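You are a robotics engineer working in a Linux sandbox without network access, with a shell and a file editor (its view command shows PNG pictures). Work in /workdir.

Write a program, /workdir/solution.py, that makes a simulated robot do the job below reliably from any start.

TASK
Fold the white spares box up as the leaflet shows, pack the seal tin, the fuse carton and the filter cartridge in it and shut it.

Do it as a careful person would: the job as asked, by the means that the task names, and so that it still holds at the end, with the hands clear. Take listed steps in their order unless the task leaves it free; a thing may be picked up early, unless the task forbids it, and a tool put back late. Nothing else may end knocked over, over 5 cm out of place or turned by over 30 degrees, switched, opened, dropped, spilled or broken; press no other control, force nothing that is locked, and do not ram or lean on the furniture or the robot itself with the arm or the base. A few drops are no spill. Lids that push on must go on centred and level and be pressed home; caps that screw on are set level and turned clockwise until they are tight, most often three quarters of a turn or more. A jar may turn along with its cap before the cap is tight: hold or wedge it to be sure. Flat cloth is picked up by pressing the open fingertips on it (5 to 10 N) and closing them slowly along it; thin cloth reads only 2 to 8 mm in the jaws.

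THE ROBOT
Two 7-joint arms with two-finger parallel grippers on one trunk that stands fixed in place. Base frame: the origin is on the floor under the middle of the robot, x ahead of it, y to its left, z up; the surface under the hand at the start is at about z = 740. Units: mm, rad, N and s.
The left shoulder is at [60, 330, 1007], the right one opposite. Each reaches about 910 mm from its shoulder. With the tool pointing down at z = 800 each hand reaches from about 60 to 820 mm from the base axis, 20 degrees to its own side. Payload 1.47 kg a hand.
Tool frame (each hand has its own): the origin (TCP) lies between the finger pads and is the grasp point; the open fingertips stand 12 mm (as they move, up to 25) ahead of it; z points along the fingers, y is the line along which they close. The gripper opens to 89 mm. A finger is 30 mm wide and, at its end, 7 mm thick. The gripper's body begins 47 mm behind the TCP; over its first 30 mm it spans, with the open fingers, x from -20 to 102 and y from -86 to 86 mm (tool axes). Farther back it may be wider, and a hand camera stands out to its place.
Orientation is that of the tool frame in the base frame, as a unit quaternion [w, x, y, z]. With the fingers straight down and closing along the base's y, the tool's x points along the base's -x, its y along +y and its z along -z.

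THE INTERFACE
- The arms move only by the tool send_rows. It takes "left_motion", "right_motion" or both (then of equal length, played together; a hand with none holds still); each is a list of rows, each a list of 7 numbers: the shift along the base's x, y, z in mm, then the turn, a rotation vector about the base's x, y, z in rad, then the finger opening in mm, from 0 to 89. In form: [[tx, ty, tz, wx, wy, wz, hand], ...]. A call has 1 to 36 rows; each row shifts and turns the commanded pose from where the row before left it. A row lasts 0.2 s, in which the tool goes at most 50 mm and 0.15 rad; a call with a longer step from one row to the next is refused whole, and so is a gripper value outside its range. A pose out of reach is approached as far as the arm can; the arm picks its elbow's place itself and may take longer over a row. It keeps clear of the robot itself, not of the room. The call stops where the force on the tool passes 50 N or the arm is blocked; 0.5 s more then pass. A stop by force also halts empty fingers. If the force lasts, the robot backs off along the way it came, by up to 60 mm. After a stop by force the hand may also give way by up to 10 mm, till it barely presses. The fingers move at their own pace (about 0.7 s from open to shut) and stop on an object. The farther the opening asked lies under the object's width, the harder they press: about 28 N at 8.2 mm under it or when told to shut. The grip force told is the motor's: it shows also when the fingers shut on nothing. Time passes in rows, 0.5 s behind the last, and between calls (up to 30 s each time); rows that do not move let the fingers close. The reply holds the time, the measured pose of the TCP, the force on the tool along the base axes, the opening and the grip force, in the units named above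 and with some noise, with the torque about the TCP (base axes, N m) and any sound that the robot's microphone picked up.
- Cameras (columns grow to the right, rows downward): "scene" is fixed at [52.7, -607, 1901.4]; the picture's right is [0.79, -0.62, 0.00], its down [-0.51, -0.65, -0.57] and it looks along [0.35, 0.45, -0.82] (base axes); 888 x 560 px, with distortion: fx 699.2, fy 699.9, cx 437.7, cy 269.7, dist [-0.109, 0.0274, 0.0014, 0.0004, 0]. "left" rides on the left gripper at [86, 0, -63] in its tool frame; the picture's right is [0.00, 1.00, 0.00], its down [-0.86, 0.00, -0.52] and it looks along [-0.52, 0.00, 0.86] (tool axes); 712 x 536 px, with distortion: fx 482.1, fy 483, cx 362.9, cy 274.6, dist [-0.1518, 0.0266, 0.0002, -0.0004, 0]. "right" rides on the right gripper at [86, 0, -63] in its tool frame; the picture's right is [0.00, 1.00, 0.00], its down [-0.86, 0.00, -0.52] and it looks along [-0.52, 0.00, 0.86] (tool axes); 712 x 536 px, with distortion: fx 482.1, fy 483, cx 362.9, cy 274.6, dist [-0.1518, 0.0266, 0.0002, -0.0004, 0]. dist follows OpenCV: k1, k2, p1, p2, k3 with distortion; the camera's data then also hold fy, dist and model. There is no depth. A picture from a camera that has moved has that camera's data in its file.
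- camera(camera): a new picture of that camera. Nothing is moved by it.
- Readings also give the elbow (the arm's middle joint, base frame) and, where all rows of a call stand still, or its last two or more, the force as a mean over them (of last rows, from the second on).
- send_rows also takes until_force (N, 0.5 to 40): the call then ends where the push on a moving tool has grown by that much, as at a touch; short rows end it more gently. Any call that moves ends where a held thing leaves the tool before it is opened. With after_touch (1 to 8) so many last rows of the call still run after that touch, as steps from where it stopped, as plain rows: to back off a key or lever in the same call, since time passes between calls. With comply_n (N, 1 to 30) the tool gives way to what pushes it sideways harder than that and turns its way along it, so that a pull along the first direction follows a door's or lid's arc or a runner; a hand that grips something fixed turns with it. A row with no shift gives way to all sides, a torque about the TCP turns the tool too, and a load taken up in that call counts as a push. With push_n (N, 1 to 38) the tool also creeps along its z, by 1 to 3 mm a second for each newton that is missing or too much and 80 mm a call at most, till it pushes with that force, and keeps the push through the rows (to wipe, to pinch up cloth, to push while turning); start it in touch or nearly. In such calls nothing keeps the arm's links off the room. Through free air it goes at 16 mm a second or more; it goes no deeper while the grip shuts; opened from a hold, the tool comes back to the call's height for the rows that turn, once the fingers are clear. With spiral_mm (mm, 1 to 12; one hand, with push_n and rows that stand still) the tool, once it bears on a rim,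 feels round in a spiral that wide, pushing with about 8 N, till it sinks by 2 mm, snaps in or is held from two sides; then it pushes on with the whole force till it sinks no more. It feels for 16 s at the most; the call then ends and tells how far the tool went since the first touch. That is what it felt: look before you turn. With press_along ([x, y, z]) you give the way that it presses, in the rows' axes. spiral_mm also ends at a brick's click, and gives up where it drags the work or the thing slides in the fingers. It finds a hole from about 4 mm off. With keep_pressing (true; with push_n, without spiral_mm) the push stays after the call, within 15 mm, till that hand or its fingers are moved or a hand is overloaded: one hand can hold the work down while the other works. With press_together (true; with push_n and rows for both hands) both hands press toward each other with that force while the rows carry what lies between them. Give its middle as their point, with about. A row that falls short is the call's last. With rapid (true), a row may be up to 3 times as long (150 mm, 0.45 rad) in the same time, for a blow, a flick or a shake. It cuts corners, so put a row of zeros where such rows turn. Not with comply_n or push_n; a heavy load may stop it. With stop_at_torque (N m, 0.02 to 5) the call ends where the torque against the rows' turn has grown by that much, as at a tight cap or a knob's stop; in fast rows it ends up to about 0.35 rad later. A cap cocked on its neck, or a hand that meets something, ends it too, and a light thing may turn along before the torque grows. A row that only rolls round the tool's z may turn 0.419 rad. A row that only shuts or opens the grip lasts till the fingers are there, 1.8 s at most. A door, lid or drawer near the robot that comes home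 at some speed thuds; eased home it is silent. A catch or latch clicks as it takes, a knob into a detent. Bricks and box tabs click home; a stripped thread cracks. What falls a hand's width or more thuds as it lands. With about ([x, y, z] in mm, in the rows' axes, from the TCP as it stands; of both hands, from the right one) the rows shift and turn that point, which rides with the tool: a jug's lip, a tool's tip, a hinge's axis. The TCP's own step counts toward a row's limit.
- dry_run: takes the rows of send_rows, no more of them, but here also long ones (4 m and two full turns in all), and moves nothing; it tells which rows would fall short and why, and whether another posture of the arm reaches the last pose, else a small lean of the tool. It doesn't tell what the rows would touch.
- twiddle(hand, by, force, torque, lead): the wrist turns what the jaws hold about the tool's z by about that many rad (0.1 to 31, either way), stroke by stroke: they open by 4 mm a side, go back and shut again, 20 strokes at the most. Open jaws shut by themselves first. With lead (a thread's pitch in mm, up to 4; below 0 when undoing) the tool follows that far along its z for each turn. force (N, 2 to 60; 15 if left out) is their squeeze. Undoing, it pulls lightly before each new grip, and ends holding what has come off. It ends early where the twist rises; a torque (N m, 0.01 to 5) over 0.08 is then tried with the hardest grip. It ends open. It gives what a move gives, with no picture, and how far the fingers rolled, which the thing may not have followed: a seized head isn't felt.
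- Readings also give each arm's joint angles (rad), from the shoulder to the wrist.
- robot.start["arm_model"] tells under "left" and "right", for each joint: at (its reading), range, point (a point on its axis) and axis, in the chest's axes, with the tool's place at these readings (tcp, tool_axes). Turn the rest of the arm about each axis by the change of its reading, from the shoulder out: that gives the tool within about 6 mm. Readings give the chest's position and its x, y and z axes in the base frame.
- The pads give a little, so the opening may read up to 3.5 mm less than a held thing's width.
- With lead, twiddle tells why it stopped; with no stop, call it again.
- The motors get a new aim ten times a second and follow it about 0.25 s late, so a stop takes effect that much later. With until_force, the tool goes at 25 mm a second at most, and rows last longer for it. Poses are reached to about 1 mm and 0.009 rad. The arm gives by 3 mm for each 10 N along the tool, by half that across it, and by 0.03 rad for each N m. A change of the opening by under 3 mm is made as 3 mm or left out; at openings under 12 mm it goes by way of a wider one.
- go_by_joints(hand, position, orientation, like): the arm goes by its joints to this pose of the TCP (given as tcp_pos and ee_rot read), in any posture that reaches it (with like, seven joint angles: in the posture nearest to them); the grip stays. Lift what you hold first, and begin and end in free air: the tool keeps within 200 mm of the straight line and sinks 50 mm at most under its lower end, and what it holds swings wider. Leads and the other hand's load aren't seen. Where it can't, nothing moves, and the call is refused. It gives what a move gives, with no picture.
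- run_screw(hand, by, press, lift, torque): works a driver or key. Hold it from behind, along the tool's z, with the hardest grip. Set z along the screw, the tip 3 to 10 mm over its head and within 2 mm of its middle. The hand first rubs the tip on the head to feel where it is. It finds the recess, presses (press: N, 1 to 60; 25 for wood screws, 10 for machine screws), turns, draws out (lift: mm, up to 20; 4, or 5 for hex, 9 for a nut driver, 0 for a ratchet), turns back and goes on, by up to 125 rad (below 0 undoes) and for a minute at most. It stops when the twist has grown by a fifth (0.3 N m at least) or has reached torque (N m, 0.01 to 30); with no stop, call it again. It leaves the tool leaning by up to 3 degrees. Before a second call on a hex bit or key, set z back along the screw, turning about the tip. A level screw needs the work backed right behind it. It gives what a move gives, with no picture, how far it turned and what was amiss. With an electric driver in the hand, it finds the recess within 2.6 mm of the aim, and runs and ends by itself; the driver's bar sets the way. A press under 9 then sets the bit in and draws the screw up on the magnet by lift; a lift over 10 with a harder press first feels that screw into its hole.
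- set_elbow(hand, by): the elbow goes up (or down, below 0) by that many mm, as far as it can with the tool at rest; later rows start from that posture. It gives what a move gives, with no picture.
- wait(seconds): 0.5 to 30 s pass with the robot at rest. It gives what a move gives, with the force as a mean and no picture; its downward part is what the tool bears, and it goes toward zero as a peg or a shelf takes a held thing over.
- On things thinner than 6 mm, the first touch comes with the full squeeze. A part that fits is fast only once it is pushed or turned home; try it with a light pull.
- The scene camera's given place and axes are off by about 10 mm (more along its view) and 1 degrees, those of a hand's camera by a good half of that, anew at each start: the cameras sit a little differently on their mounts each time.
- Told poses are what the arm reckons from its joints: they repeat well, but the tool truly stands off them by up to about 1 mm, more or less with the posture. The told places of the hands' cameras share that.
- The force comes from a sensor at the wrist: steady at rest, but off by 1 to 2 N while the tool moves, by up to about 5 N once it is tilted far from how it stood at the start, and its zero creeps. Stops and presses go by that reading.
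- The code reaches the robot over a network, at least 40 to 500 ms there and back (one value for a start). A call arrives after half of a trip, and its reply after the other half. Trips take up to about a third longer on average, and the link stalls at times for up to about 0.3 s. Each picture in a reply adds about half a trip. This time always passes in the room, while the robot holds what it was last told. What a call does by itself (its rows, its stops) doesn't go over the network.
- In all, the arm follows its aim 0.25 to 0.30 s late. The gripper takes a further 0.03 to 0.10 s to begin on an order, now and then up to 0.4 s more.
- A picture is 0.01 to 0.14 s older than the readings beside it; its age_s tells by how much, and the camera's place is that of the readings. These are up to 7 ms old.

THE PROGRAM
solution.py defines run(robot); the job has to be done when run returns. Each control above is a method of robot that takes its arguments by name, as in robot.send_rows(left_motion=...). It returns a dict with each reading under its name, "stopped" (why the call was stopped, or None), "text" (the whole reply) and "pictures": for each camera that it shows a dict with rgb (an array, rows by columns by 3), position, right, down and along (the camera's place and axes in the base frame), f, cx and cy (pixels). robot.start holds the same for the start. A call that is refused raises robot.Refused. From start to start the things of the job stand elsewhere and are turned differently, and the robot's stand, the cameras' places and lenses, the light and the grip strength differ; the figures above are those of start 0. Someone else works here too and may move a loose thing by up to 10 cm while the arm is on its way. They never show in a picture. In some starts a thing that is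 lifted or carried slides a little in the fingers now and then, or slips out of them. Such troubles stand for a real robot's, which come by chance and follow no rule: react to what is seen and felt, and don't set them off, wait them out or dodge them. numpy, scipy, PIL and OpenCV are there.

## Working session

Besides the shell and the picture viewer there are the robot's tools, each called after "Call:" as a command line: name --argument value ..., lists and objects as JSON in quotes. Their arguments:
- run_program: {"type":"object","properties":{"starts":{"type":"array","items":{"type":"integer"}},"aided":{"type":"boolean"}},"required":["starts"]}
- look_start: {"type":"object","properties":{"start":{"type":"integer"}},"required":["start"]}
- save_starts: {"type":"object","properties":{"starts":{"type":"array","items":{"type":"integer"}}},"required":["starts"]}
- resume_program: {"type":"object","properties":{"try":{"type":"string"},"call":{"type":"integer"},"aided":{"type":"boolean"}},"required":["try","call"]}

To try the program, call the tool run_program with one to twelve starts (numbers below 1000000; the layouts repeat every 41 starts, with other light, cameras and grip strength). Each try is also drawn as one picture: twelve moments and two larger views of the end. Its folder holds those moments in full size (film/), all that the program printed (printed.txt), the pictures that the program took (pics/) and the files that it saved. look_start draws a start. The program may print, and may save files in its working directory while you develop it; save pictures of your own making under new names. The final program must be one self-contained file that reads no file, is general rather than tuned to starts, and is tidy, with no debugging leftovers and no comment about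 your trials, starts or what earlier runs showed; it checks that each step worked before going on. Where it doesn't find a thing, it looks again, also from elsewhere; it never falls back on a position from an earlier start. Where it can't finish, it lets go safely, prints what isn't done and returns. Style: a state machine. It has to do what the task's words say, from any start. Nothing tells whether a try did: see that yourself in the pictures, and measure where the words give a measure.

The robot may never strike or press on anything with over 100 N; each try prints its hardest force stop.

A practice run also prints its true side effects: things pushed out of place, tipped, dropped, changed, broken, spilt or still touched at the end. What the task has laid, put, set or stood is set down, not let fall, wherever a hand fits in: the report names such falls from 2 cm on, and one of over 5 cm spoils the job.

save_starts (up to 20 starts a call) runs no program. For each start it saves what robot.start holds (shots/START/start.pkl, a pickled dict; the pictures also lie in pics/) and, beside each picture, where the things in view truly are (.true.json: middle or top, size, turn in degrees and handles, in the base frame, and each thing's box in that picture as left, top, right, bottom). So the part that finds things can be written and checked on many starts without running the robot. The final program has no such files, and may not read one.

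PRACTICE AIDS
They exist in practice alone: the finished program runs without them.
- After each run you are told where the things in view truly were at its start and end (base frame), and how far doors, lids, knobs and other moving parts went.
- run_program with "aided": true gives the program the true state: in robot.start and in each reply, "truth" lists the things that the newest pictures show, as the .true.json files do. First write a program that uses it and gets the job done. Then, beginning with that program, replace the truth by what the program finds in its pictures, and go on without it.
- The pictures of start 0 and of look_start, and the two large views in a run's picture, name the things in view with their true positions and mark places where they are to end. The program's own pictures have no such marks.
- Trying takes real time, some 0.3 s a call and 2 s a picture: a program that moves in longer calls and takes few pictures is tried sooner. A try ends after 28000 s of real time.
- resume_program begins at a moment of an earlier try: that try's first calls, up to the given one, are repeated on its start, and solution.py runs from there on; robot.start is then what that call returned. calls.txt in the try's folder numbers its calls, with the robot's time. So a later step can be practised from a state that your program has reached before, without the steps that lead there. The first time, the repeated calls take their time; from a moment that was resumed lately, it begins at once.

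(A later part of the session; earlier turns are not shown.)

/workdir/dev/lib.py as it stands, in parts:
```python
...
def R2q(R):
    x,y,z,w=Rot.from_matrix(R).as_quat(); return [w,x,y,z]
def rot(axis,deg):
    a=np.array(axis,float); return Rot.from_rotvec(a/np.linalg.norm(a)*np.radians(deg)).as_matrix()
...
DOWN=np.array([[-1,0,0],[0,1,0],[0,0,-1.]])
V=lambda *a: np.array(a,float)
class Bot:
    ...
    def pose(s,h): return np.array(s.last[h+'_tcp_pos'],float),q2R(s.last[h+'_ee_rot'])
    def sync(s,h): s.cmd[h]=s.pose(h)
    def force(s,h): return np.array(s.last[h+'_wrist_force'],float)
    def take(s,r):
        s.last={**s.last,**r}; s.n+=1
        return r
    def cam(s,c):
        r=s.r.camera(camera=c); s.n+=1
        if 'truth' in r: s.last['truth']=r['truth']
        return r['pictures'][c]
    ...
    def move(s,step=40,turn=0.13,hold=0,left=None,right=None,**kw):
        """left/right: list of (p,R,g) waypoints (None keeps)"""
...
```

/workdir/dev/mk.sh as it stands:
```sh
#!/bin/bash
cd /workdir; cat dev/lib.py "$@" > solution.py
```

Call:
run_program --starts '[0]' --aided true

```text
start 0: the program ran to its end; ended at 16 s after 13 calls; force stops 0; side effects: none; picture: runs/003_start0/film.png
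truly, at the start (base frame, mm): white spares box middle [449.0, 150.0, 741.0], turned -84.0 degrees; seal tin middle [550.0, -46.0, 750.0], turned 47.0 degrees; white spares box inside top [450.0, 151.0, 743.0], turned -84.0 degrees; fuse carton middle [438.0, -118.0, 750.0], turned -50.0 degrees; filter cartridge middle [510.0, -211.0, 750.0], turned -146.0 degrees; white spares box front wall middle [357.0, 141.0, 741.0], turned to -0.0 degrees (shut 90.0, open 0.0); white spares box left side middle [438.0, 257.0, 741.0], turned to -0.0 degrees (shut 90.0, open 0.0); white spares box back wall middle [540.0, 160.0, 741.0], turned to -0.0 degrees (shut 90.0, open 0.0); white spares box wall top middle [328.0, 138.0, 741.0], turned to -0.0 degrees (shut 90.0, open 0.0); white spares box right side middle [460.0, 44.0, 741.0], turned to -0.0 degrees (shut 90.0, open 0.0); white spares box left front ear middle [346.0, 247.0, 741.0], turned to -0.0 degrees (shut 90.0, open 0.0); white spares box inner wall middle [300.0, 135.0, 741.0], turned to -0.0 degrees (shut 90.0, open 0.0); white spares box right front ear middle [368.0, 35.0, 741.0], turned to -0.0 degrees (shut 90.0, open 0.0); white spares box left back ear middle [529.0, 266.0, 741.0], turned to 0.0 degrees (shut 90.0, open 0.0); white spares box right back ear middle [551.0, 53.0, 741.0], turned to 0.0 degrees (shut 90.0, open 0.0); white spares box lid middle [627.0, 169.0, 741.0], turned to -0.0 degrees (shut 90.0, open 0.0)
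truly, at the end (base frame, mm): white spares box middle [449.0, 150.0, 741.0], turned -84.0 degrees; seal tin middle [550.0, -46.0, 750.0], turned 47.0 degrees; white spares box inside top [450.0, 151.0, 743.0], turned -84.0 degrees; fuse carton middle [438.0, -118.0, 750.0], turned -50.0 degrees; white spares box wall top middle [328.0, 138.0, 741.0], turned to -0.0 degrees (shut 90.0, open 0.0); white spares box inner wall middle [300.0, 135.0, 741.0], turned to -0.0 degrees (shut 90.0, open 0.0); white spares box front wall middle [357.0, 141.0, 741.0], turned to -0.0 degrees (shut 90.0, open 0.0); white spares box left front ear middle [346.0, 247.0, 741.0], turned to -0.0 degrees (shut 90.0, open 0.0); white spares box right front ear middle [368.0, 35.0, 741.0], turned to -0.0 degrees (shut 90.0, open 0.0); white spares box left side middle [438.0, 257.0, 741.0], turned to -0.0 degrees (shut 90.0, open 0.0); box leaflet middle [779.0, -237.0, 873.0], turned -91.0 degrees; white spares box right side middle [460.0, 44.0, 741.0], turned to -0.0 degrees (shut 90.0, open 0.0); white spares box back wall middle [540.0, 160.0, 741.0], turned to -0.0 degrees (shut 90.0, open 0.0); white spares box left back ear middle [529.0, 266.0, 741.0], turned to 0.0 degrees (shut 90.0, open 0.0); white spares box right back ear middle [551.0, 53.0, 741.0], turned to 0.0 degrees (shut 90.0, open 0.0); worn seal middle [422.0, 388.0, 745.0], turned 90.0 degrees
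truly, parts that move: white spares box front wall turns from 90 (shut) to 0 (open) degrees: -0 at the start, -0 to -0 on the way, -0 at the end; white spares box left side turns from 90 (shut) to 0 (open) degrees: -0 at the start, -0 to -0 on the way, -0 at the end; white spares box back wall turns from 90 (shut) to 0 (open) degrees: -0 at the start, -0 to -0 on the way, -0 at the end; white spares box wall top turns from 90 (shut) to 0 (open) degrees: -0 at the start, -0 to -0 on the way, -0 at the end; white spares box right side turns from 90 (shut) to 0 (open) degrees: -0 at the start, -0 to -0 on the way, -0 at the end; white spares box left front ear turns from 90 (shut) to 0 (open) degrees: -0 at the start, -0 to -0 on the way, -0 at the end; white spares box inner wall turns from 90 (shut) to 0 (open) degrees: -0 at the start, -0 to -0 on the way, -0 at the end; white spares box right front ear turns from 90 (shut) to 0 (open) degrees: -0 at the start, -0 to -0 on the way, -0 at the end
4.0}
{'name': 'fuse carton', 'centre': [438.0, -118.0, 750.0], 'size': [56.0, 36.0, 20.0], 'yaw': -50.0, 'tilt': 0, 'foot_top_z': [740.0, 760.0]}
{'name': 'white spares box wall top', 'centre': [328.0, 138.0, 741.0], 'moves': 'turns', 'axis': [-0.1, 0.99, 0.0], 'pivot': [332.0, 138.0, 741.0], 'now': -0.0, 'shut_open': [90.0, 0.0]}
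{'name': 'white spares box inner wall', 'centre': [300.0, 135.0, 741.0], 'handles': [[283.0, 133.0, 741.0]], 'moves': 'turns', 'axis': [-0.1, 0.99, 0.0], 'pivot': [325.0, 138.0, 741.0], 'now': -0.0, 'shut_open': [90.0, 0.0]}
{'name': 'white spares box front wall', 'centre': [357.0, 141.0, 741.0], 'moves': 'turns', 'axis': [-0.1, 0.99, 0.0], 'pivot': [382.0, 144.0, 741.0], 'now': -0.0, 'shut_open': [90.0, 0.0]}
{'name': 'white spares box left front ear', 'centre': [346.0, 247.0, 741.0], 'handles': [[324.0, 235.0, 741.0]], 'moves': 'turns', 'axis': [-0.1, 0.99, 0.0], 'pivot': [375.0, 251.0, 741.0], 'now': -0.0, 'shut_open': [90.0, 0.0]}
{'name': 'white spares box right front ear', 'centre': [368.0, 35.0, 741.0], 'handles': [[345.0, 36.0, 741.0]], 'moves': 'turns', 'axis': [-0.1, 0.99, 0.0], 'pivot': [397.0, 37.0, 741.0], 'now': -0.0, 'shut_open': [90.0, 0.0]}
{'name': 'white spares box left side', 'centre': [438.0, 257.0, 741.0], 'moves': 'turns', 'axis': [0.99, 0.1, 0.0], 'pivot': [440.0, 232.0, 741.0], 'now': -0.0, 'shut_open': [90.0, 0.0]}
{'name': 'box leaflet', 'centre': [779.0, -237.0, 873.0], 'size': [420.0, 193.0, 265.0], 'yaw': -91.0, 'tilt': 0, 'foot_top_z': [740.0, 1005.0]}
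{'name': 'white spares box right side', 'centre': [460.0, 44.0, 741.0], 'moves': 'turns', 'axis': [-0.99, -0.1, 0.0], 'pivot': [457.0, 69.0, 741.0], 'now': -0.0, 'shut_open': [90.0, 0.0]}
{'name': 'white spares box back wall', 'centre': [540.0, 160.0, 741.0], 'moves': 'turns', 'axis': [0.1, -0.99, 0.0], 'pivot': [515.0, 157.0, 741.0], 'now': -0.0, 'shut_open': [90.0, 0.0]}
{'name': 'white spares box left back ear', 'centre': [529.0, 266.0, 741.0], 'handles': [[552.0, 258.0, 741.0]], 'moves': 'turns', 'axis': [0.1, -0.99, 0.0], 'pivot': [500.0, 264.0, 741.0], 'now': 0.0, 'shut_open': [90.0, 0.0]}
{'name': 'white spares box right back ear', 'centre': [551.0, 53.0, 741.0], 'handles': [[572.0, 60.0, 741.0]], 'moves': 'turns', 'axis': [0.1, -0.99, 0.0], 'pivot': [522.0, 50.0, 741.0], 'now': 0.0, 'shut_open': [90.0, 0.0]}
{'name': 'worn seal', 'centre': [422.0, 388.0, 745.0], 'size': [50.0, 48.0, 11.0], 'yaw': 90.0, 'tilt': 0, 'foot_top_z': [740.0, 751.0]}
```

```bash
cd /workdir; ls -R runs/003_start0; cat runs/003_start0/calls.txt | cut -c1-300; cat runs/003_start0/printed.txt | head -70
```

```text
runs/003_start0:
calls.txt
film
film.png
pics
printed.txt
solution.py

runs/003_start0/film:
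00_0s.png
01_0s.png
02_7s.png
03_7s.png
04_7s.png
05_12s.png
06_12s.png
07_15s.png
08_15s.png
09_15s.png
10_16s.png
11_16s.png

runs/003_start0/pics:
000_left.json
000_left.png
000_right.json
000_right.png
000_scene.json
000_scene.png
003_left.json
003_left.png
006_left.json
006_left.png
008_left.json
008_left.png
009_right.json
009_right.png
012_right.json
012_right.png
014_right.json
014_right.png
015_scene.json
015_scene.png
1 1.8 s send_rows
2 3.7 s send_rows
3 3.9 s camera
4 6.5 s send_rows
5 6.8 s camera
6 9.6 s send_rows
7 9.9 s camera
8 10.4 s camera
9 12.2 s send_rows
10 12.5 s camera
11 14.6 s send_rows
12 14.9 s camera
13 15.4 s camera
['Refused', 'start']
time_s: 1.8
left_tcp_pos: [435.9, 156.0, 1021.3]
left_ee_rot: [0.0, -0.001, 1.0, 0.0]
left_wrist_force: [0.0, -0.1, -0.2]
left_moment: [0.01, -0.01, 0.0]
left_width: 88.9
left_gripper_force: 0.1
left_joint angles: [0.693, -0.222, -0.237, 2.112, -0.054, 1.246, -2.66]
left_elbow: [57.0, 348.9, 1304.0]
right_tcp_pos: [449.9, -250.2, 1000.0]
right_ee_rot: [0.259, 0.001, 0.966, -0.002]
right_wrist_force: [-0.2, 0.0, 0.1]
right_moment: [-0.03, -0.01, 0.01]
right_width: 88.9
right_gripper_force: 0.1
right_joint angles: [1.086, -0.819, -0.721, 2.615, -0.976, 0.897, -2.194]
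right_elbow: [2.9, -512.2, 1235.9]
right joints allow a turn about the tool's z of: [6.283, -1.047]
chest position: [0.1, -0.1, 1006.9]
chest axes: [[1.0, 0.0, 0.0], [0.0, 1.0, 0.0001], [0.0, -0.0001, 1.0]]
dict_keys(['stopped', 'text', 'time_s', 'left_tcp_pos', 'left_ee_rot', 'left_wrist_force', 'left_moment', 'left_width', 'left_gripper_force', 'left_joint angles', 'left_elbow', 'right_tcp_pos', 'right_ee_rot', 'right_wrist_force', 'right_moment', 'right_width', 'right_gripper_force', 'right_joint angles', 'right_elbow', "right joints allow a turn about the tool's z of", 'chest position', 'chest axes', 'truth', 'pictures']) dict_keys([])
time_s: 3.7
left_tcp_pos: [430.0, 149.5, 1020.0]
left_ee_rot: [-0.269, 0.002, 0.963, 0.0]
left_wrist_force: [0.0, -0.4, 0.0]
left_moment: [0.03, -0.04, -0.03]
left_width: 88.9
left_gripper_force: 0.0
left_joint angles: [0.616, 0.218, -0.312, 1.623, 0.225, 1.833, -2.852]
left_elbow: [160.9, 278.1, 1282.0]
right_tcp_pos: [449.8, -250.1, 999.7]
right_ee_rot: [0.259, 0.001, 0.966, -0.002]
right_wrist_force: [0.0, 0.1, 0.1]
right_moment: [-0.04, 0.01, 0.0]
right_width: 88.9
right_gripper_force: 0.0
right_joint angles: [1.086, -0.82, -0.721, 2.616, -0.977, 0.895, -2.194]
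right_elbow: [2.9, -512.2, 1235.9]
left joints allow a turn about the tool's z of: [0.175, -6.283]
chest position: [0.2, -0.1, 1006.9]
chest axes: [[1.0, 0.0, -0.0001], [0.0, 1.0, 0.0001], [0.0001, -0.0001, 1.0]]
{'name': 'white spares box', 'centre': [449.0, 150.0, 741.0], 'size': [163.0, 133.0, 3.0], 'yaw': -84.0, 'tilt': 0, 'foot_top_z': [740.0, 743.0]}
{'name': 'seal tin', 'centre': [550.0, -46.0, 750.0], 'size': [50.0, 50.0, 20.0], 'yaw': 47.0, 'tilt': 0, 'foot_top_z': [740.0, 760.0]}
{'name': 'white spares box inside', 'top': [450.0, 151.0, 743.0], 'size': [136.0, 96.0], 'yaw': -84.0}
{'name': 'fuse carton', 'centre': [438.0, -118.0, 750.0], 'size': [56.0, 36.0, 20.0], 'yaw': -50.0, 'tilt': 0, 'foot_top_z': [740.0, 760.0]}
{'name': 'white spares box wall top', 'centre': [328.0, 138.0, 741.0], 'moves': 'turns', 'axis': [-0.1, 0.99, 0.0], 'pivot': [332.0, 138.0, 741.0], 'now': -0.0, 'shut_open': [90.0, 0.0]}
{'name': 'white spares box inner wall', 'centre': [300.0, 135.0, 741.0], 'handles': [[283.0, 133.0, 741.0]], 'moves': 'turns', 'axis': [-0.1, 0.99, 0.0], 'pivot': [325.0, 138.0, 741.0], 'now': -0.0, 'shut_open': [90.0, 0.0]}
{'name': 'white spares box front wall', 'centre': [357.0, 141.0, 741.0], 'moves': 'turns', 'axis': [-0.1, 0.99, 0.0], 'pivot': [382.0, 144.0, 741.0], 'now': -0.0, 'shut_open': [90.0, 0.0]}
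{'name': 'white spares box left front ear', 'centre': [346.0, 247.0, 741.0], 'handles': [[324.0, 235.0, 741.0]], 'moves': 'turns', 'axis': [-0.1, 0.99, 0.0], 'pivot': [375.0, 251.0, 741.0], 'now': -0.0, 'shut_open': [90.0, 0.0]}
{'name': 'white spares box right front ear', 'centre': [368.0, 35.0, 741.0], 'handles': [[345.0, 36.0, 741.0]], 'moves': 'turns', 'axis': [-0.1, 0.99, 0.0], 'pivot': [397.0, 37.0, 741.0], 'now': -0.0, 'shut_open': [90.0, 0.0]}
{'name': 'white spares box left side', 'centre': [438.0, 257.0, 741.0], 'moves': 'turns', 'axis': [0.99, 0.1, 0.0], 'pivot': [440.0, 232.0, 741.0], 'now': -0.0, 'shut_open': [90.0, 0.0]}
{'name': 'box leaflet', 'centre': [779.0, -237.0, 873.0], 'size': [420.0, 193.0, 265.0], 'yaw': -91.0, 'tilt': 0, 'foot_top_z': [740.0, 1005.0]}
{'name': 'white spares box right side', 'centre': [460.0, 44.0, 741.0], 'moves': 'turns', 'axis': [-0.99, -0.1, 0.0], 'pivot': [457.0, 69.0, 741.0], 'now': -0.0, 'shut_open': [90.0, 0.0]}
{'name': 'white spares box back wall', 'centre': [540.0, 160.0, 741.0], 'moves': 'turns', 'axis': [0.1, -0.99, 0.0], 'pivot': [515.0, 157.0, 741.0], 'now': -0.0, 'shut_open': [90.0, 0.0]}
{'name': 'white spares box left back ear', 'centre': [529.0, 266.0, 741.0], 'handles': [[552.0, 258.0, 741.0]], 'moves': 'turns', 'axis': [0.1, -0.99, 0.0], 'pivot': [500.0, 264.0, 741.0], 'now': 0.0, 'shut_open': [90.0, 0.0]}
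{'name': 'white spares box right back ear', 'centre': [551.0, 53.0, 741.0], 'handles': [[572.0, 60.0, 741.0]], 'moves': 'turns', 'axis': [0.1, -0.99, 0.0], 'pivot': [522.0, 50.0, 741.0], 'now': 0.0, 'shut_open': [90.0, 0.0]}
{'name': 'worn seal', 'centre': [422.0, 388.0, 745.0], 'size': [50.0, 48.0, 11.0], 'yaw': 90.0, 'tilt': 0, 'foot_top_z': [740.0, 751.0]}
```

View /workdir/runs/003_start0/film.png

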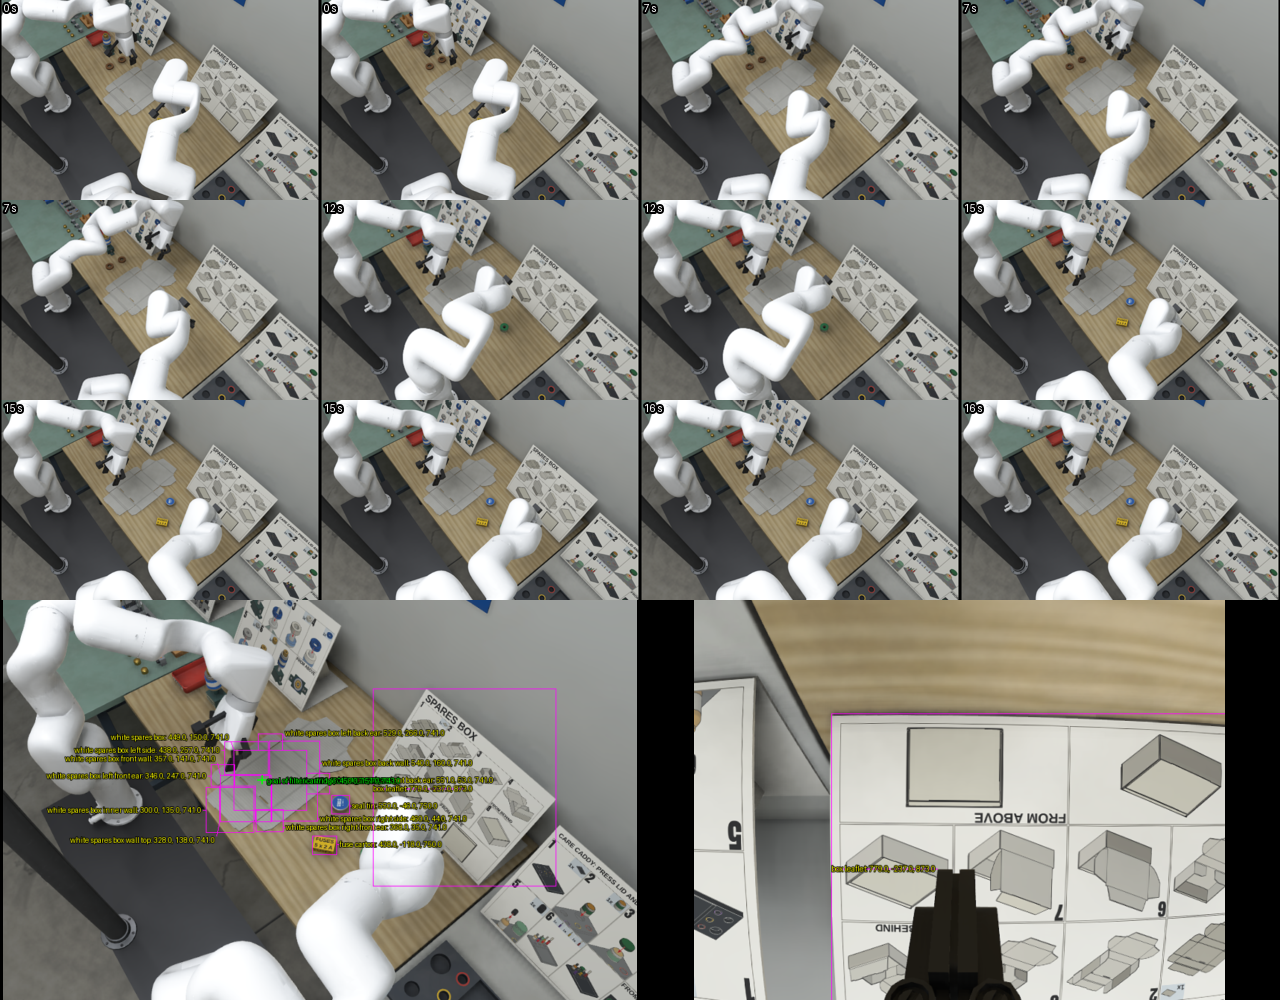

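```bash
cd /workdir; cat > dev/m.py <<'E'
import sys,glob
from PIL import Image, ImageDraw
# montage: out cols scale files...
out,cols,sc=sys.argv[1],int(sys.argv[2]),float(sys.argv[3]); fs=sys.argv[4:]
ims=[Image.open(f).convert('RGB') for f in fs]
w=int(max(i.width for i in ims)*sc); h=int(max(i.height for i in ims)*sc)
W=Image.new('RGB',(w*cols,h*((len(ims)+cols-1)//cols)))
for k,(i,f) in enumerate(zip(ims,fs)):
    i=i.resize((int(i.width*sc),int(i.height*sc)),Image.LANCZOS)
    d=ImageDraw.Draw(i); d.rectangle((0,0,130,12),fill='black'); d.text((2,0),f.split('/')[-1],fill='yellow')
    W.paste(i,((k%cols)*w,(k//cols)*h))
W.save(out)
E
P=runs/003_start0/pics; python3 - <<'E'
from PIL import Image
P='runs/003_start0/pics/'
for n in ['009','012','014']:
    Image.open(P+n+'_right.png').rotate(180).save(f'tmp/r{n}.png')
E
python3 dev/m.py tmp/a.png 2 1.3 tmp/r009.png tmp/r012.png tmp/r014.png;  python3 dev/m.py tmp/b.png 2 1.3 $P/003_left.png $P/006_left.png $P/008_left.png
```

```text
(no output)
```

View /workdir/tmp/a.png

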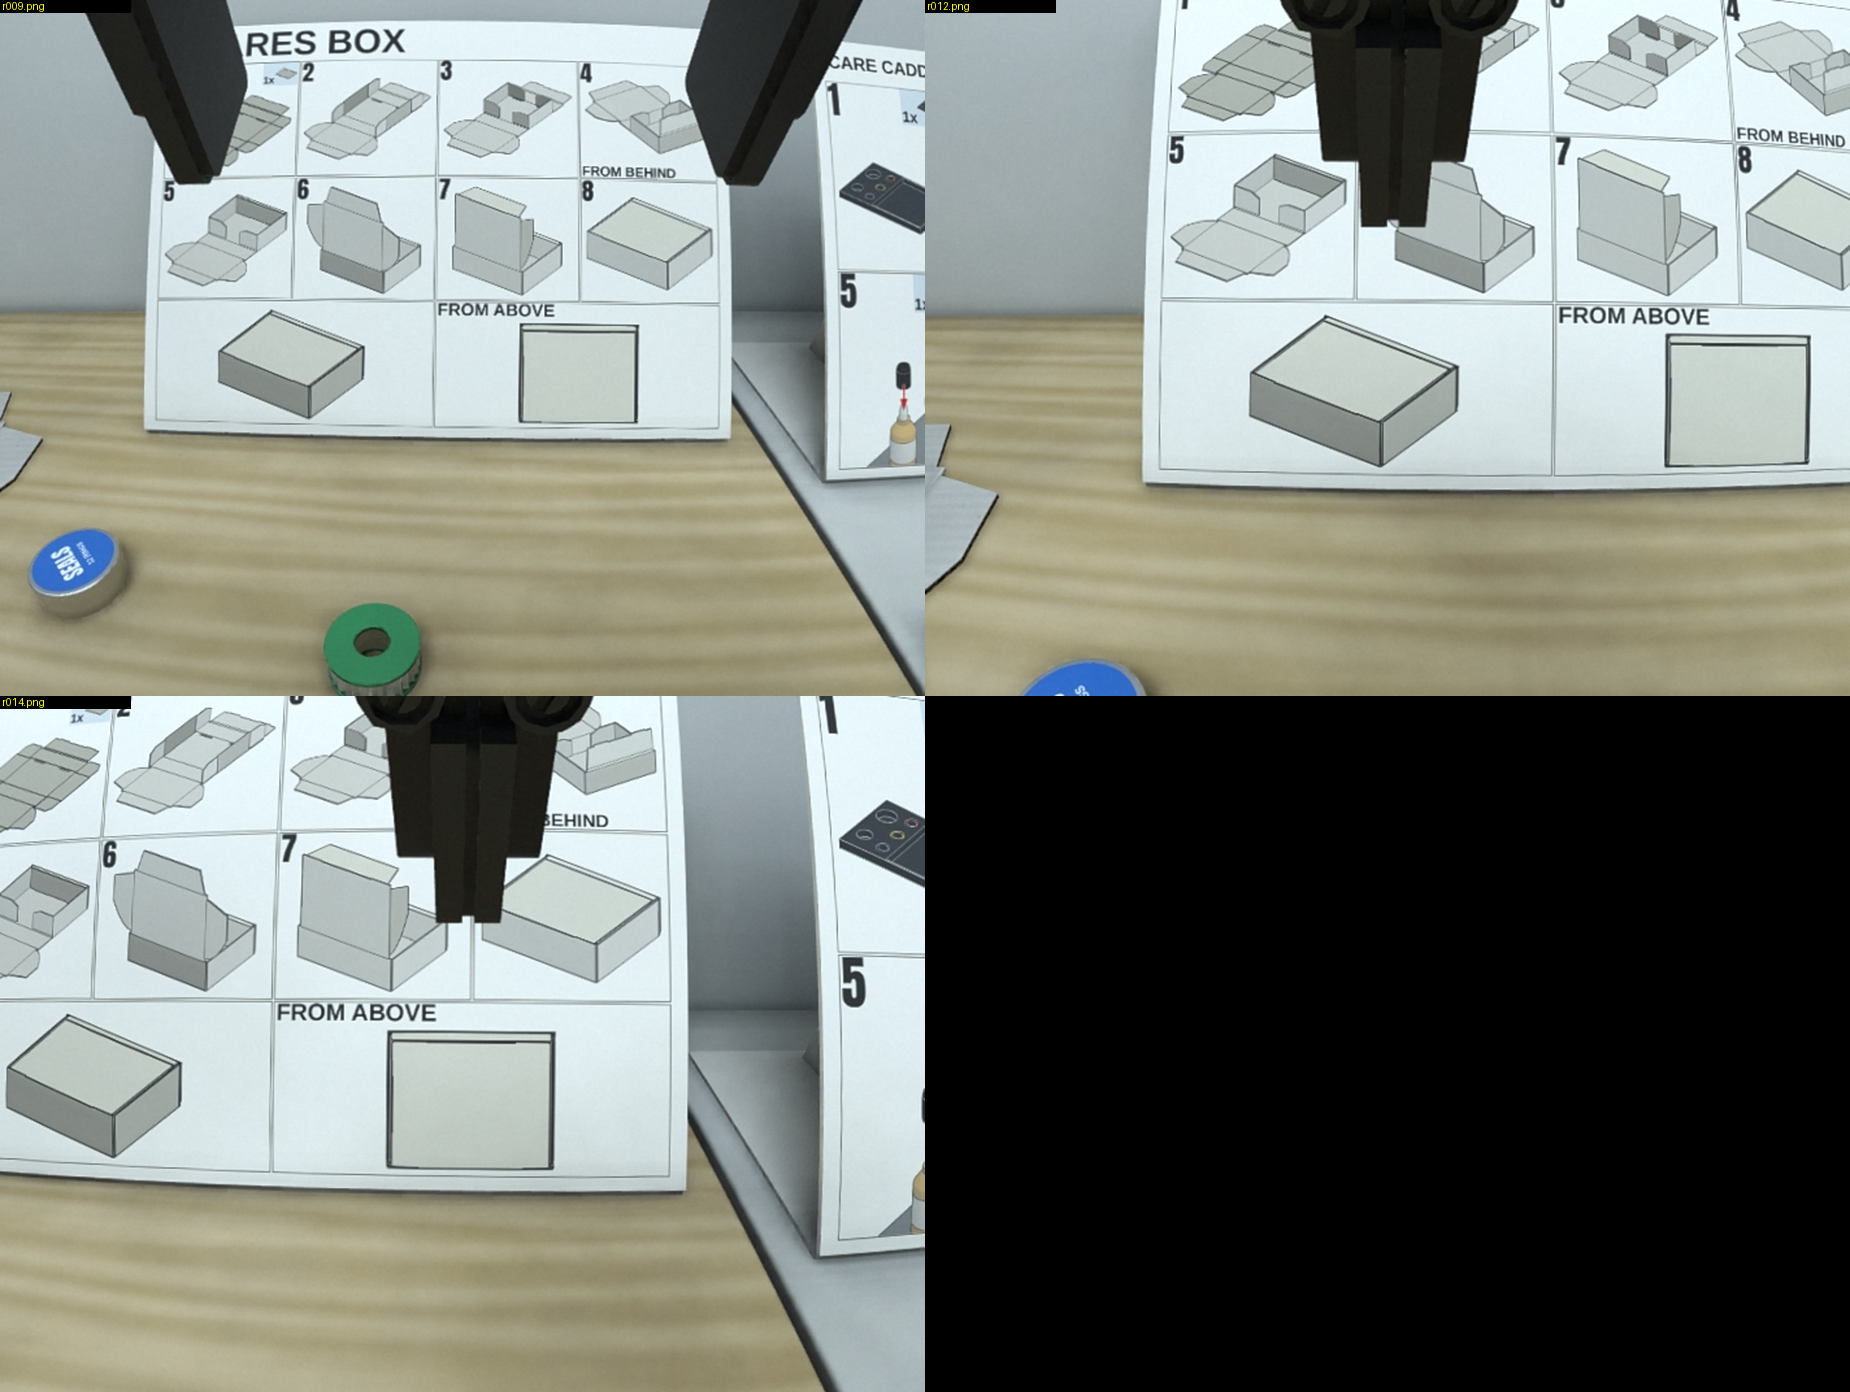

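View /workdir/tmp/b.png

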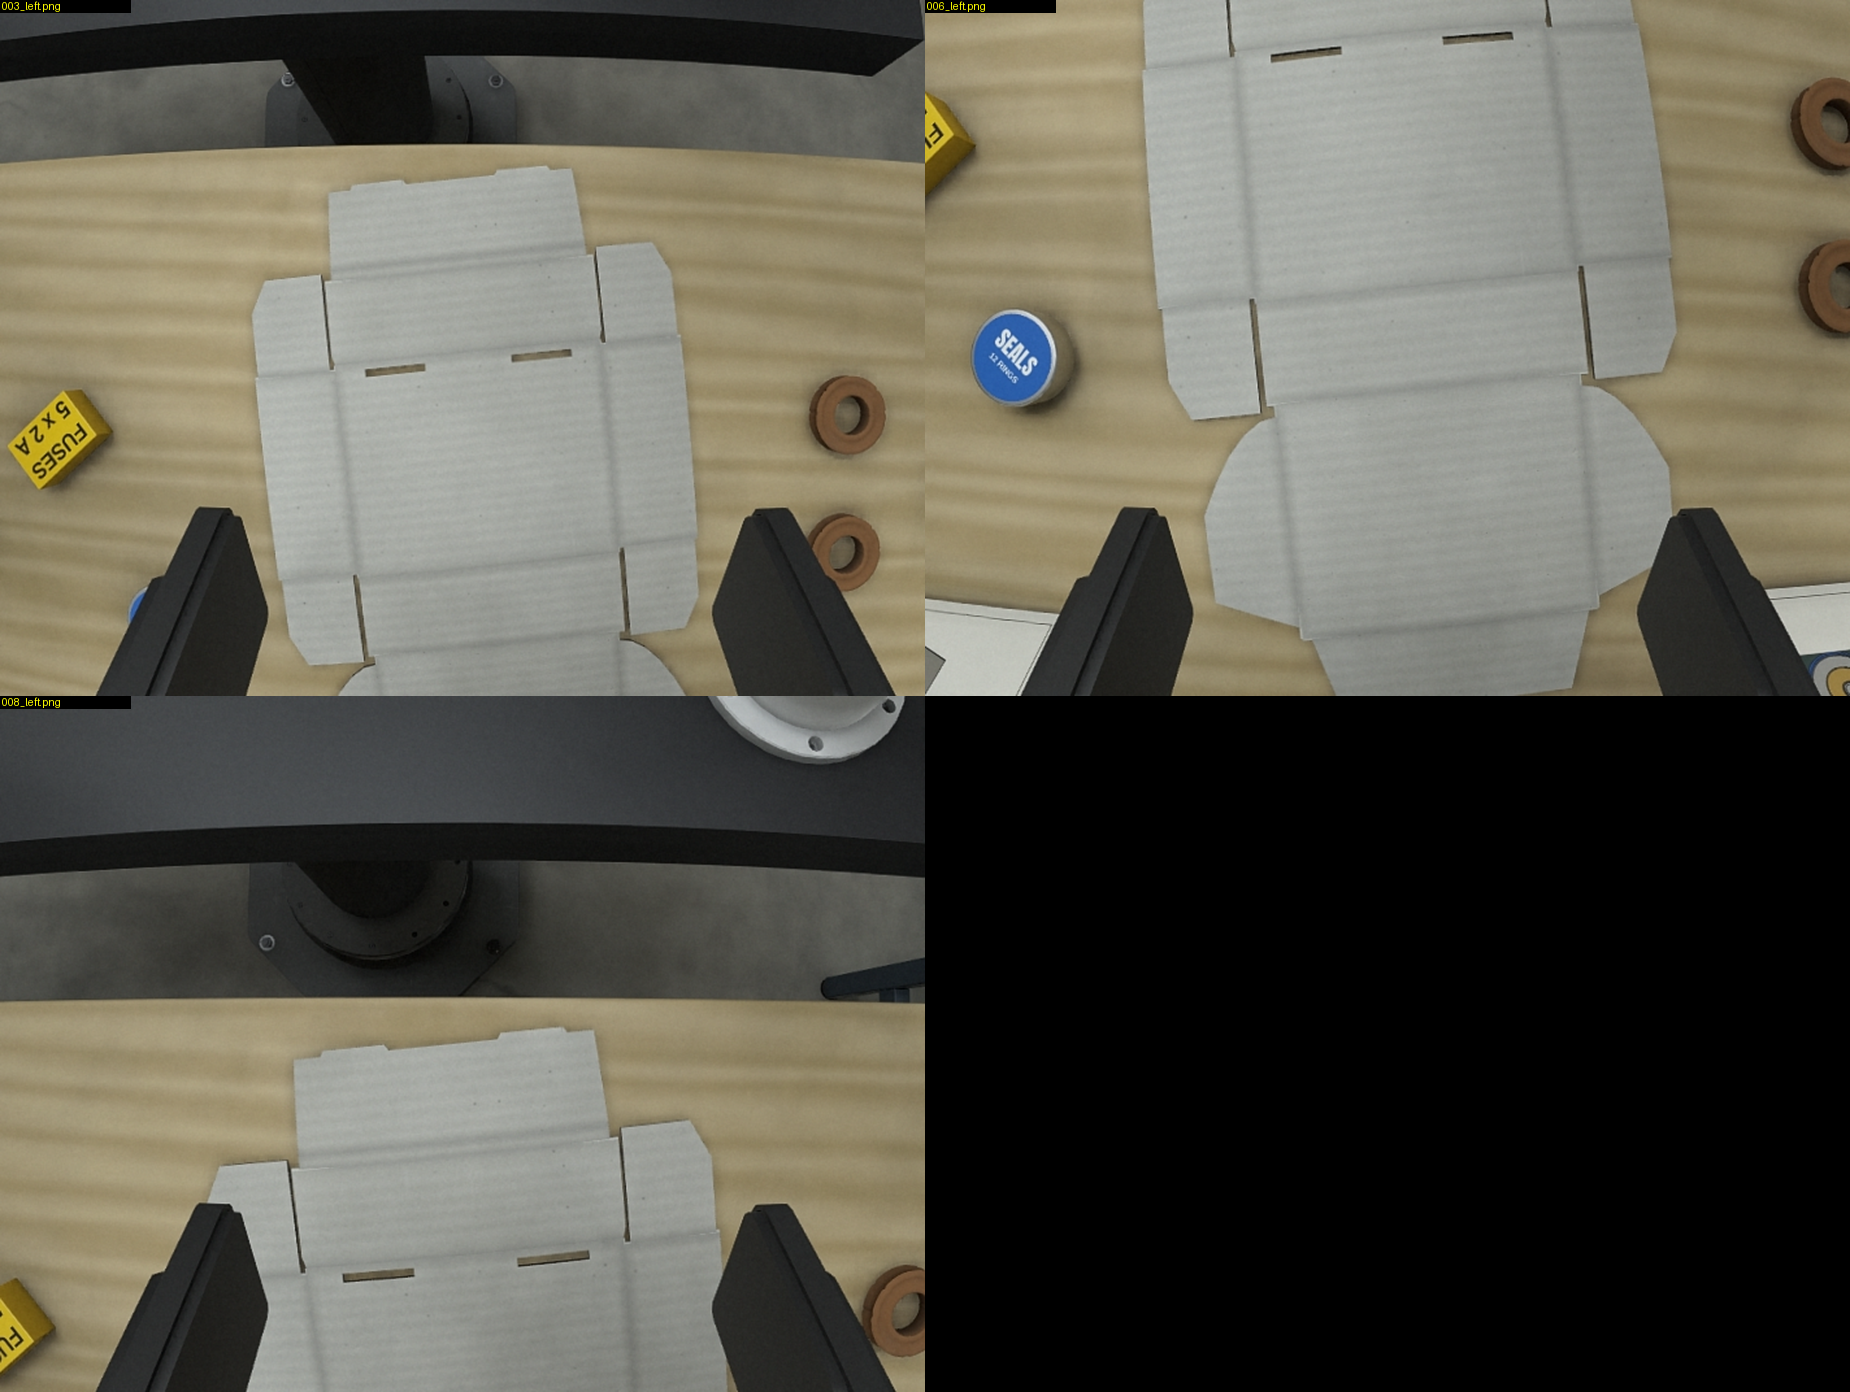

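```bash
cd /workdir; cat > dev/cam.py <<'E'
import json, numpy as np, cv2
from PIL import Image
def load(path):
    d=json.load(open(path.replace('.png','.json')))
    d={k:(np.array(v,float) if isinstance(v,list) else v) for k,v in d.items()}
    d['rgb']=np.array(Image.open(path).convert('RGB')); return d
def project(c,P):
    P=np.asarray(P,float)-c['position']
    z=P@c['along']; x=P@c['right']/z; y=P@c['down']/z
    k1,k2,p1,p2,k3=c['dist']; r2=x*x+y*y; k=1+k1*r2+k2*r2**2+k3*r2**3
    u=x*k+2*p1*x*y+p2*(r2+2*x*x); v=y*k+p1*(r2+2*y*y)+2*p2*x*y
    uv=np.stack([c['f']*u+c['cx'],c['fy']*v+c['cy']],-1)
    uv[(z<1)|(r2>1.6)]=-1000
    return uv
def rays(c,uv):
    K=np.array([[c['f'],0,c['cx']],[0,c['fy'],c['cy']],[0,0,1]])
    n=cv2.undistortPointsIter(np.asarray(uv,float).reshape(-1,1,2),K,c['dist'],None,None,(3,30,1e-9)).reshape(-1,2)
    return n[:,:1]*c['right']+n[:,1:]*c['down']+c['along']
def onplane(c,uv,z):
    d=rays(c,uv); return c['position']+d*((z-c['position'][2])/d[:,2])[:,None]
def rectify(c,o,ex,ey,xr,yr,s):
    xs=np.arange(xr[0],xr[1],1/s); ys=np.arange(yr[0],yr[1],1/s)
    P=np.asarray(o)+xs[None,:,None]*np.asarray(ex)+ys[:,None,None]*np.asarray(ey)
    uv=project(c,P).astype(np.float32)
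    return cv2.remap(c['rgb'],uv[...,0],uv[...,1],cv2.INTER_CUBIC)
E
python3 - <<'E'
import sys; sys.path.insert(0,'dev')
from cam import *
th=np.radians(5.8); a=np.array([np.cos(th),np.sin(th),0]); l=np.array([-np.sin(th),np.cos(th),0])
o=np.array([448.7,150.4,743])
for n in ['003','006','000']:
    c=load(f'runs/003_start0/pics/{n}_left.png')
    s=3.5
    im=rectify(c,o,a,-l,(-200,310),(-150,150),s)
    im=cv2.convertScaleAbs(im,alpha=1.6,beta=-90)
    for x in range(-200,310,10):
        cv2.line(im,(int((x+200)*s),0),(int((x+200)*s),12 if x%50 else 25),(255,0,0),1)
        if x%50==0: cv2.putText(im,str(x),(int((x+200)*s),40),0,0.5,(255,0,0),1)
    for y in range(-150,150,10):
        cv2.line(im,(0,int((y+150)*s)),(12 if y%50 else 25,int((y+150)*s)),(255,0,0),1)
        if y%50==0: cv2.putText(im,str(-y),(30,int((y+150)*s)),0,0.5,(255,0,0),1)
    Image.fromarray(im).save(f'tmp/rect{n}.png')
E
```

```text
(no output)
```

View /workdir/tmp/rect003.png

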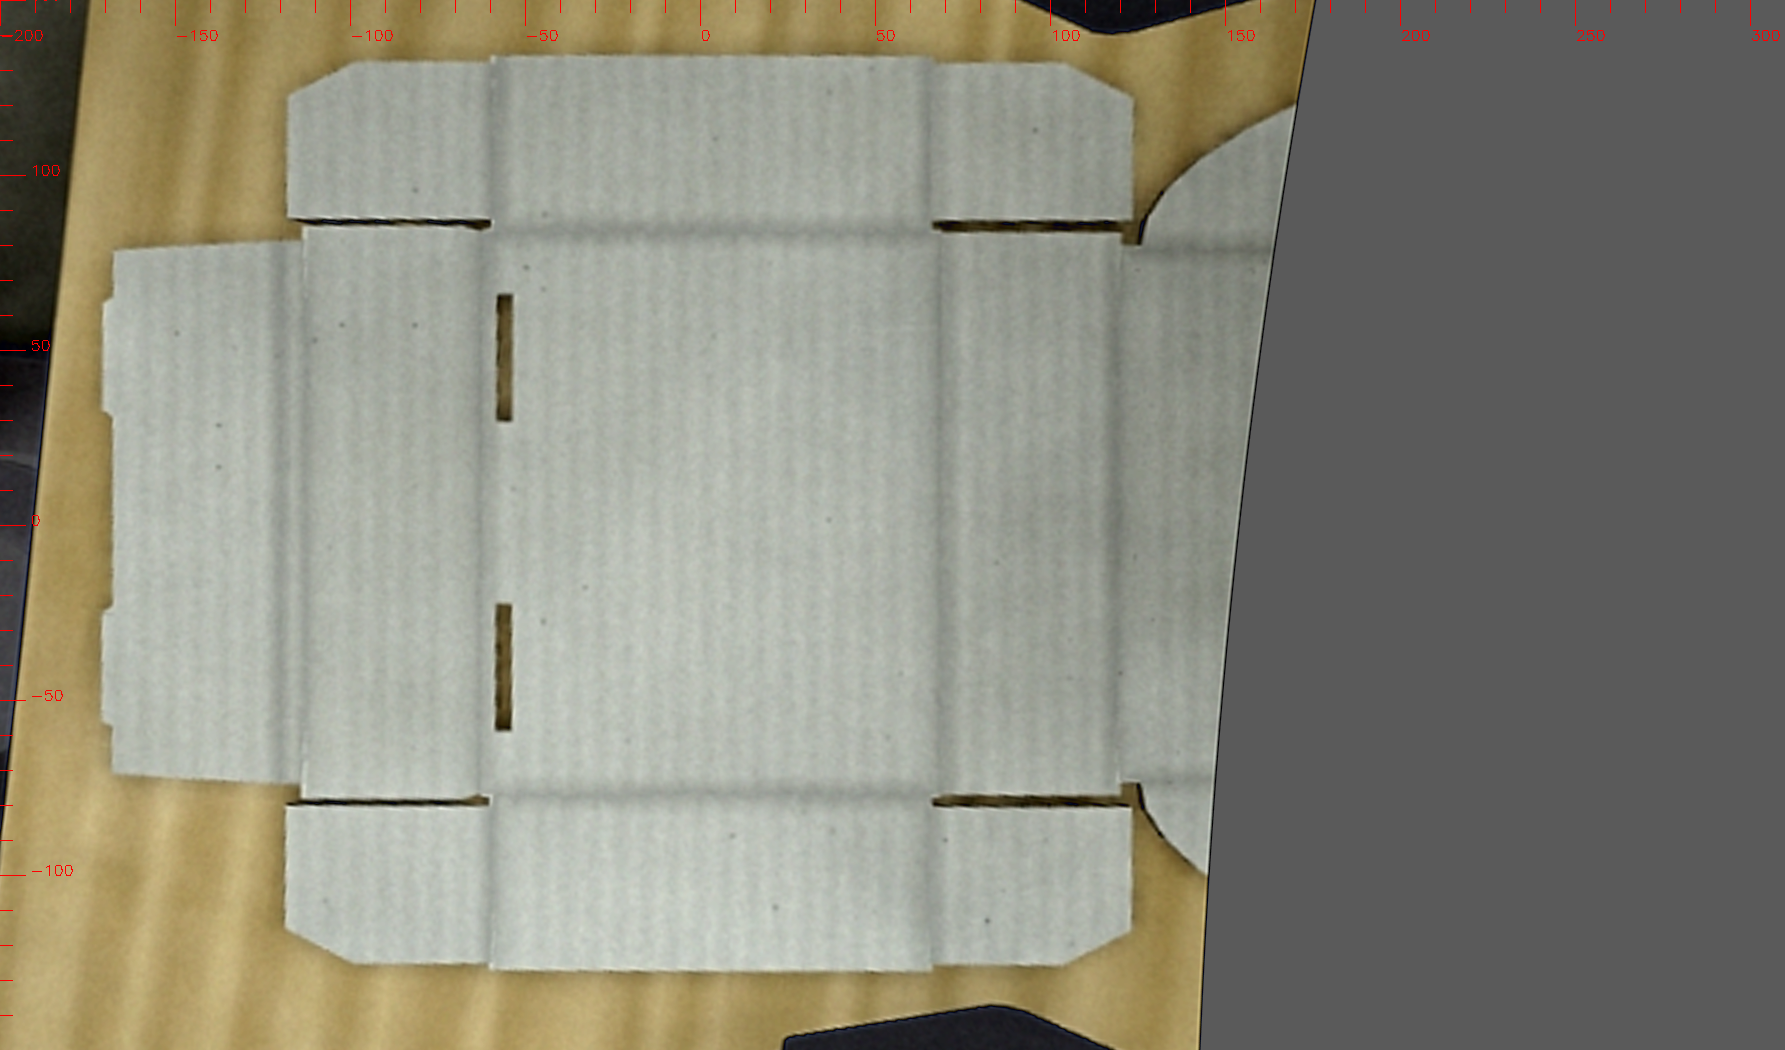

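View /workdir/tmp/rect006.png

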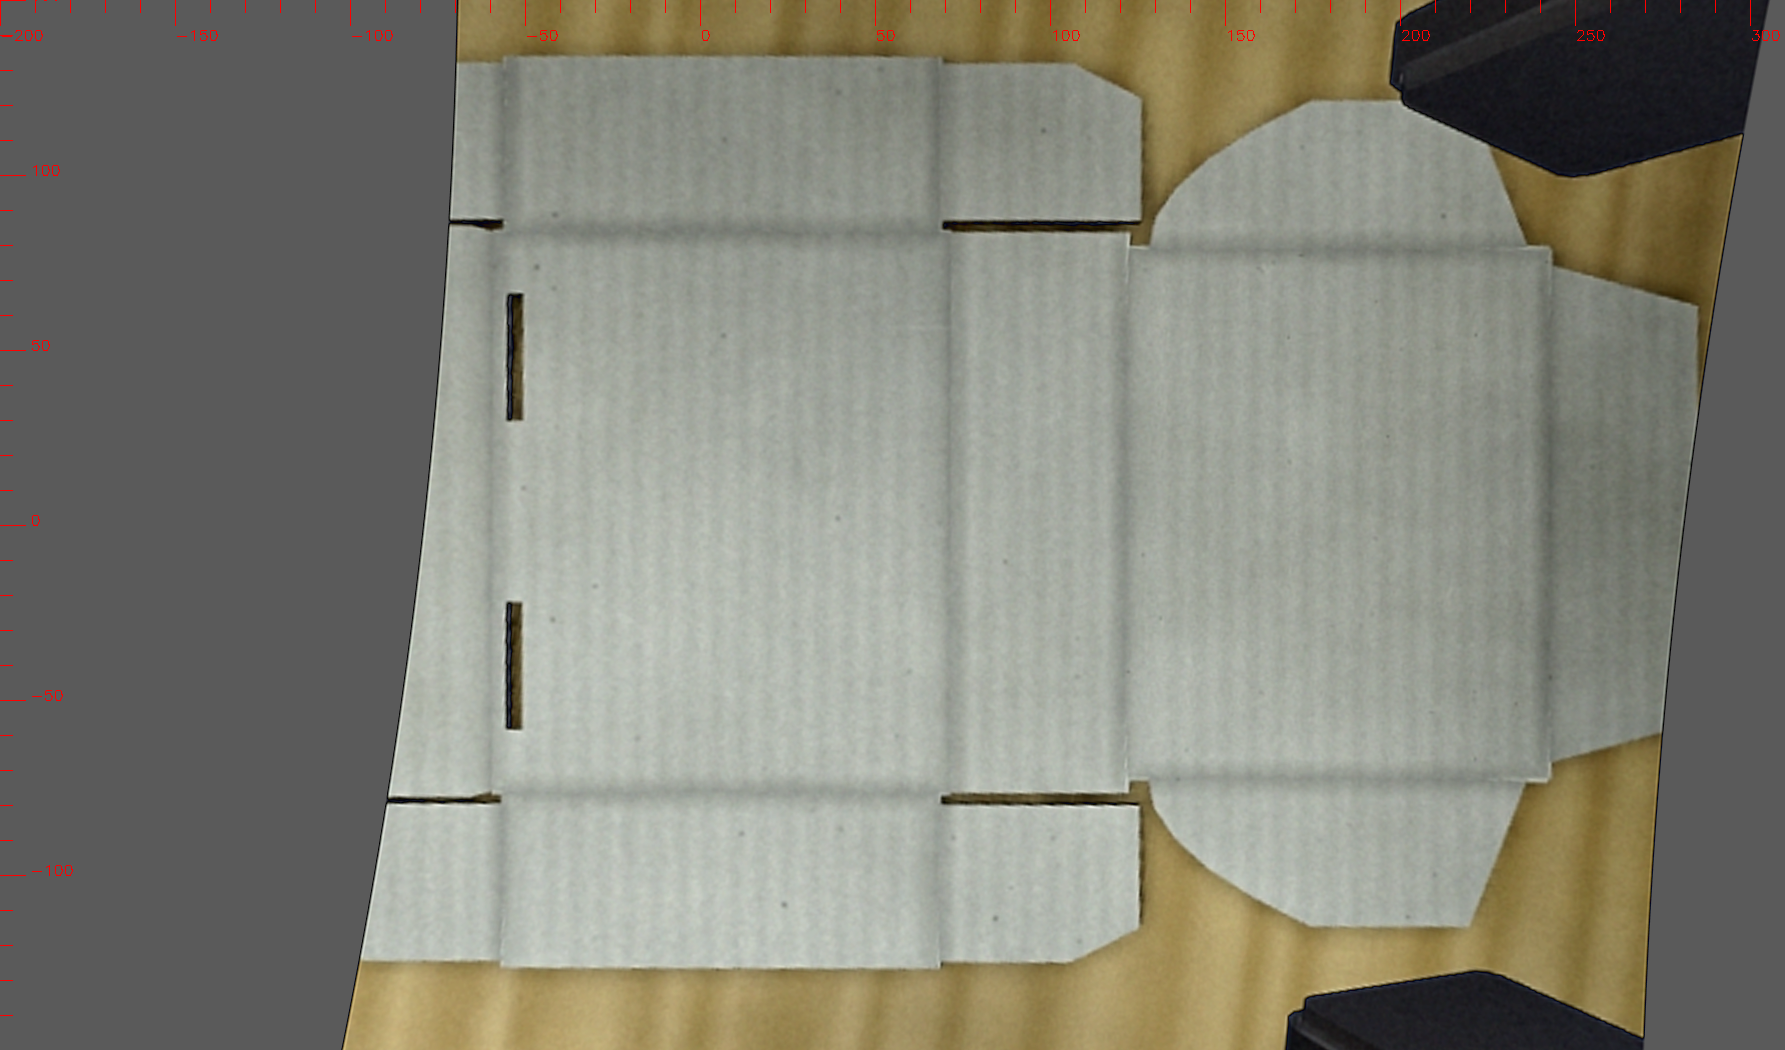

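```bash
cd /workdir; cat >> dev/lib.py <<'E'

def unit(v): v=np.array(v,float); return v/np.linalg.norm(v)
def tool(z,x):
    z=unit(z); x=np.array(x,float); x=unit(x-z*(x@z)); return np.column_stack([x,np.cross(z,x),z])
CAM_P=V(86,0,-63); CAM_A=V(-0.5177,0,0.8556)
def campose(eye,target,side):
    """tool pose for the camera at eye looking at target; side: where the camera sits relative to the fingers"""
    a=unit(np.array(target,float)-eye); C=tool(a,side)
    R=C@tool(CAM_A,X).T
    return np.array(eye,float)-R@CAM_P,R
def show(b,tag='',hs=('left','right')):
    s=tag+' #%d t=%.1f'%(b.n,b.last['time_s'])
    for h in hs:
        p,R=b.pose(h); e=p-b.cmd[h][0]
        s+=' | %s p=%s err=%s f=%s w=%.1f'%(h[0],np.round(p,1),np.round(e,1),b.force(h),b.last[h+'_width'])
    if b.last.get('stopped'): s+=' STOP '+str(b.last['stopped'])
    extra=[l for l in b.last['text'].split('\n') if not l.startswith(('left','right','time_s','chest'))]
    print(s,extra if extra else '')
def angles(b):
    T={t['name']:t for t in b.last.get('truth',[])}
    s=' '.join('%s=%.0f'%(''.join(w[0] for w in n.split()[3:]).upper() if len(n.split())>4 else n.split()[3],t['now']) for n,t in sorted(T.items()) if 'now' in t)
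    bx=T.get('white spares box')
    print('   truth:',s, (bx['centre'],bx['yaw'],bx['tilt']) if bx else '')
E
cat > dev/e2.py <<'E'
def run(robot):
    b=Bot(robot)
    b.move(left=(V(400,330,1000),None,None))
    for g in (0,10,30,50,70,89):
        b.move(right=(V(380,-250,790),DOWN,g),hold=4)
        r=b.move(right=(V(380,-250,740),DOWN,g),step=4,until_force=3)
        show(b,'touch g=%d'%g,['right'])
        if g==0: print(r['text'])
        r=b.move(right=(None,None,None),hold=2); show(b,' rest',['right'])
        r=b.move(right=(b.cmd['right'][0]-2*Z,None,None),hold=2); show(b,' -2',['right'])
        r=b.move(right=(None,None,None),hold=2); show(b,' rest',['right'])
        r=b.move(right=(b.cmd['right'][0]-2*Z,None,None),hold=2); show(b,' -2',['right'])
        b.move(right=(V(380,-250,790),DOWN,g))
    b.move(right=(V(420,-100,1000),DOWN,0))
    p,R=campose(V(420,150,1020),V(420,-100,1020),Z)
    r=b.take(robot.go_by_joints(hand='left',position=list(p),orientation=R2q(R))); b.sync('left'); show(b,'gbj')
    b.cam('left'); b.cam('scene')
    b.move(right=(None,rot(Z,-90)@DOWN,0)); b.cam('left')
    b.move(right=(None,None,45),hold=4); b.cam('left')
    b.move(right=(None,None,89),hold=4); b.cam('left')
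    b.move(right=[(None,rot(Z,-180)@DOWN,89),(None,rot(Z,-270)@DOWN,0)]); b.cam('left'); show(b,'end')
    print(b.last['text'])
E
dev/mk.sh dev/e2.py
```

```text
(no output)
```

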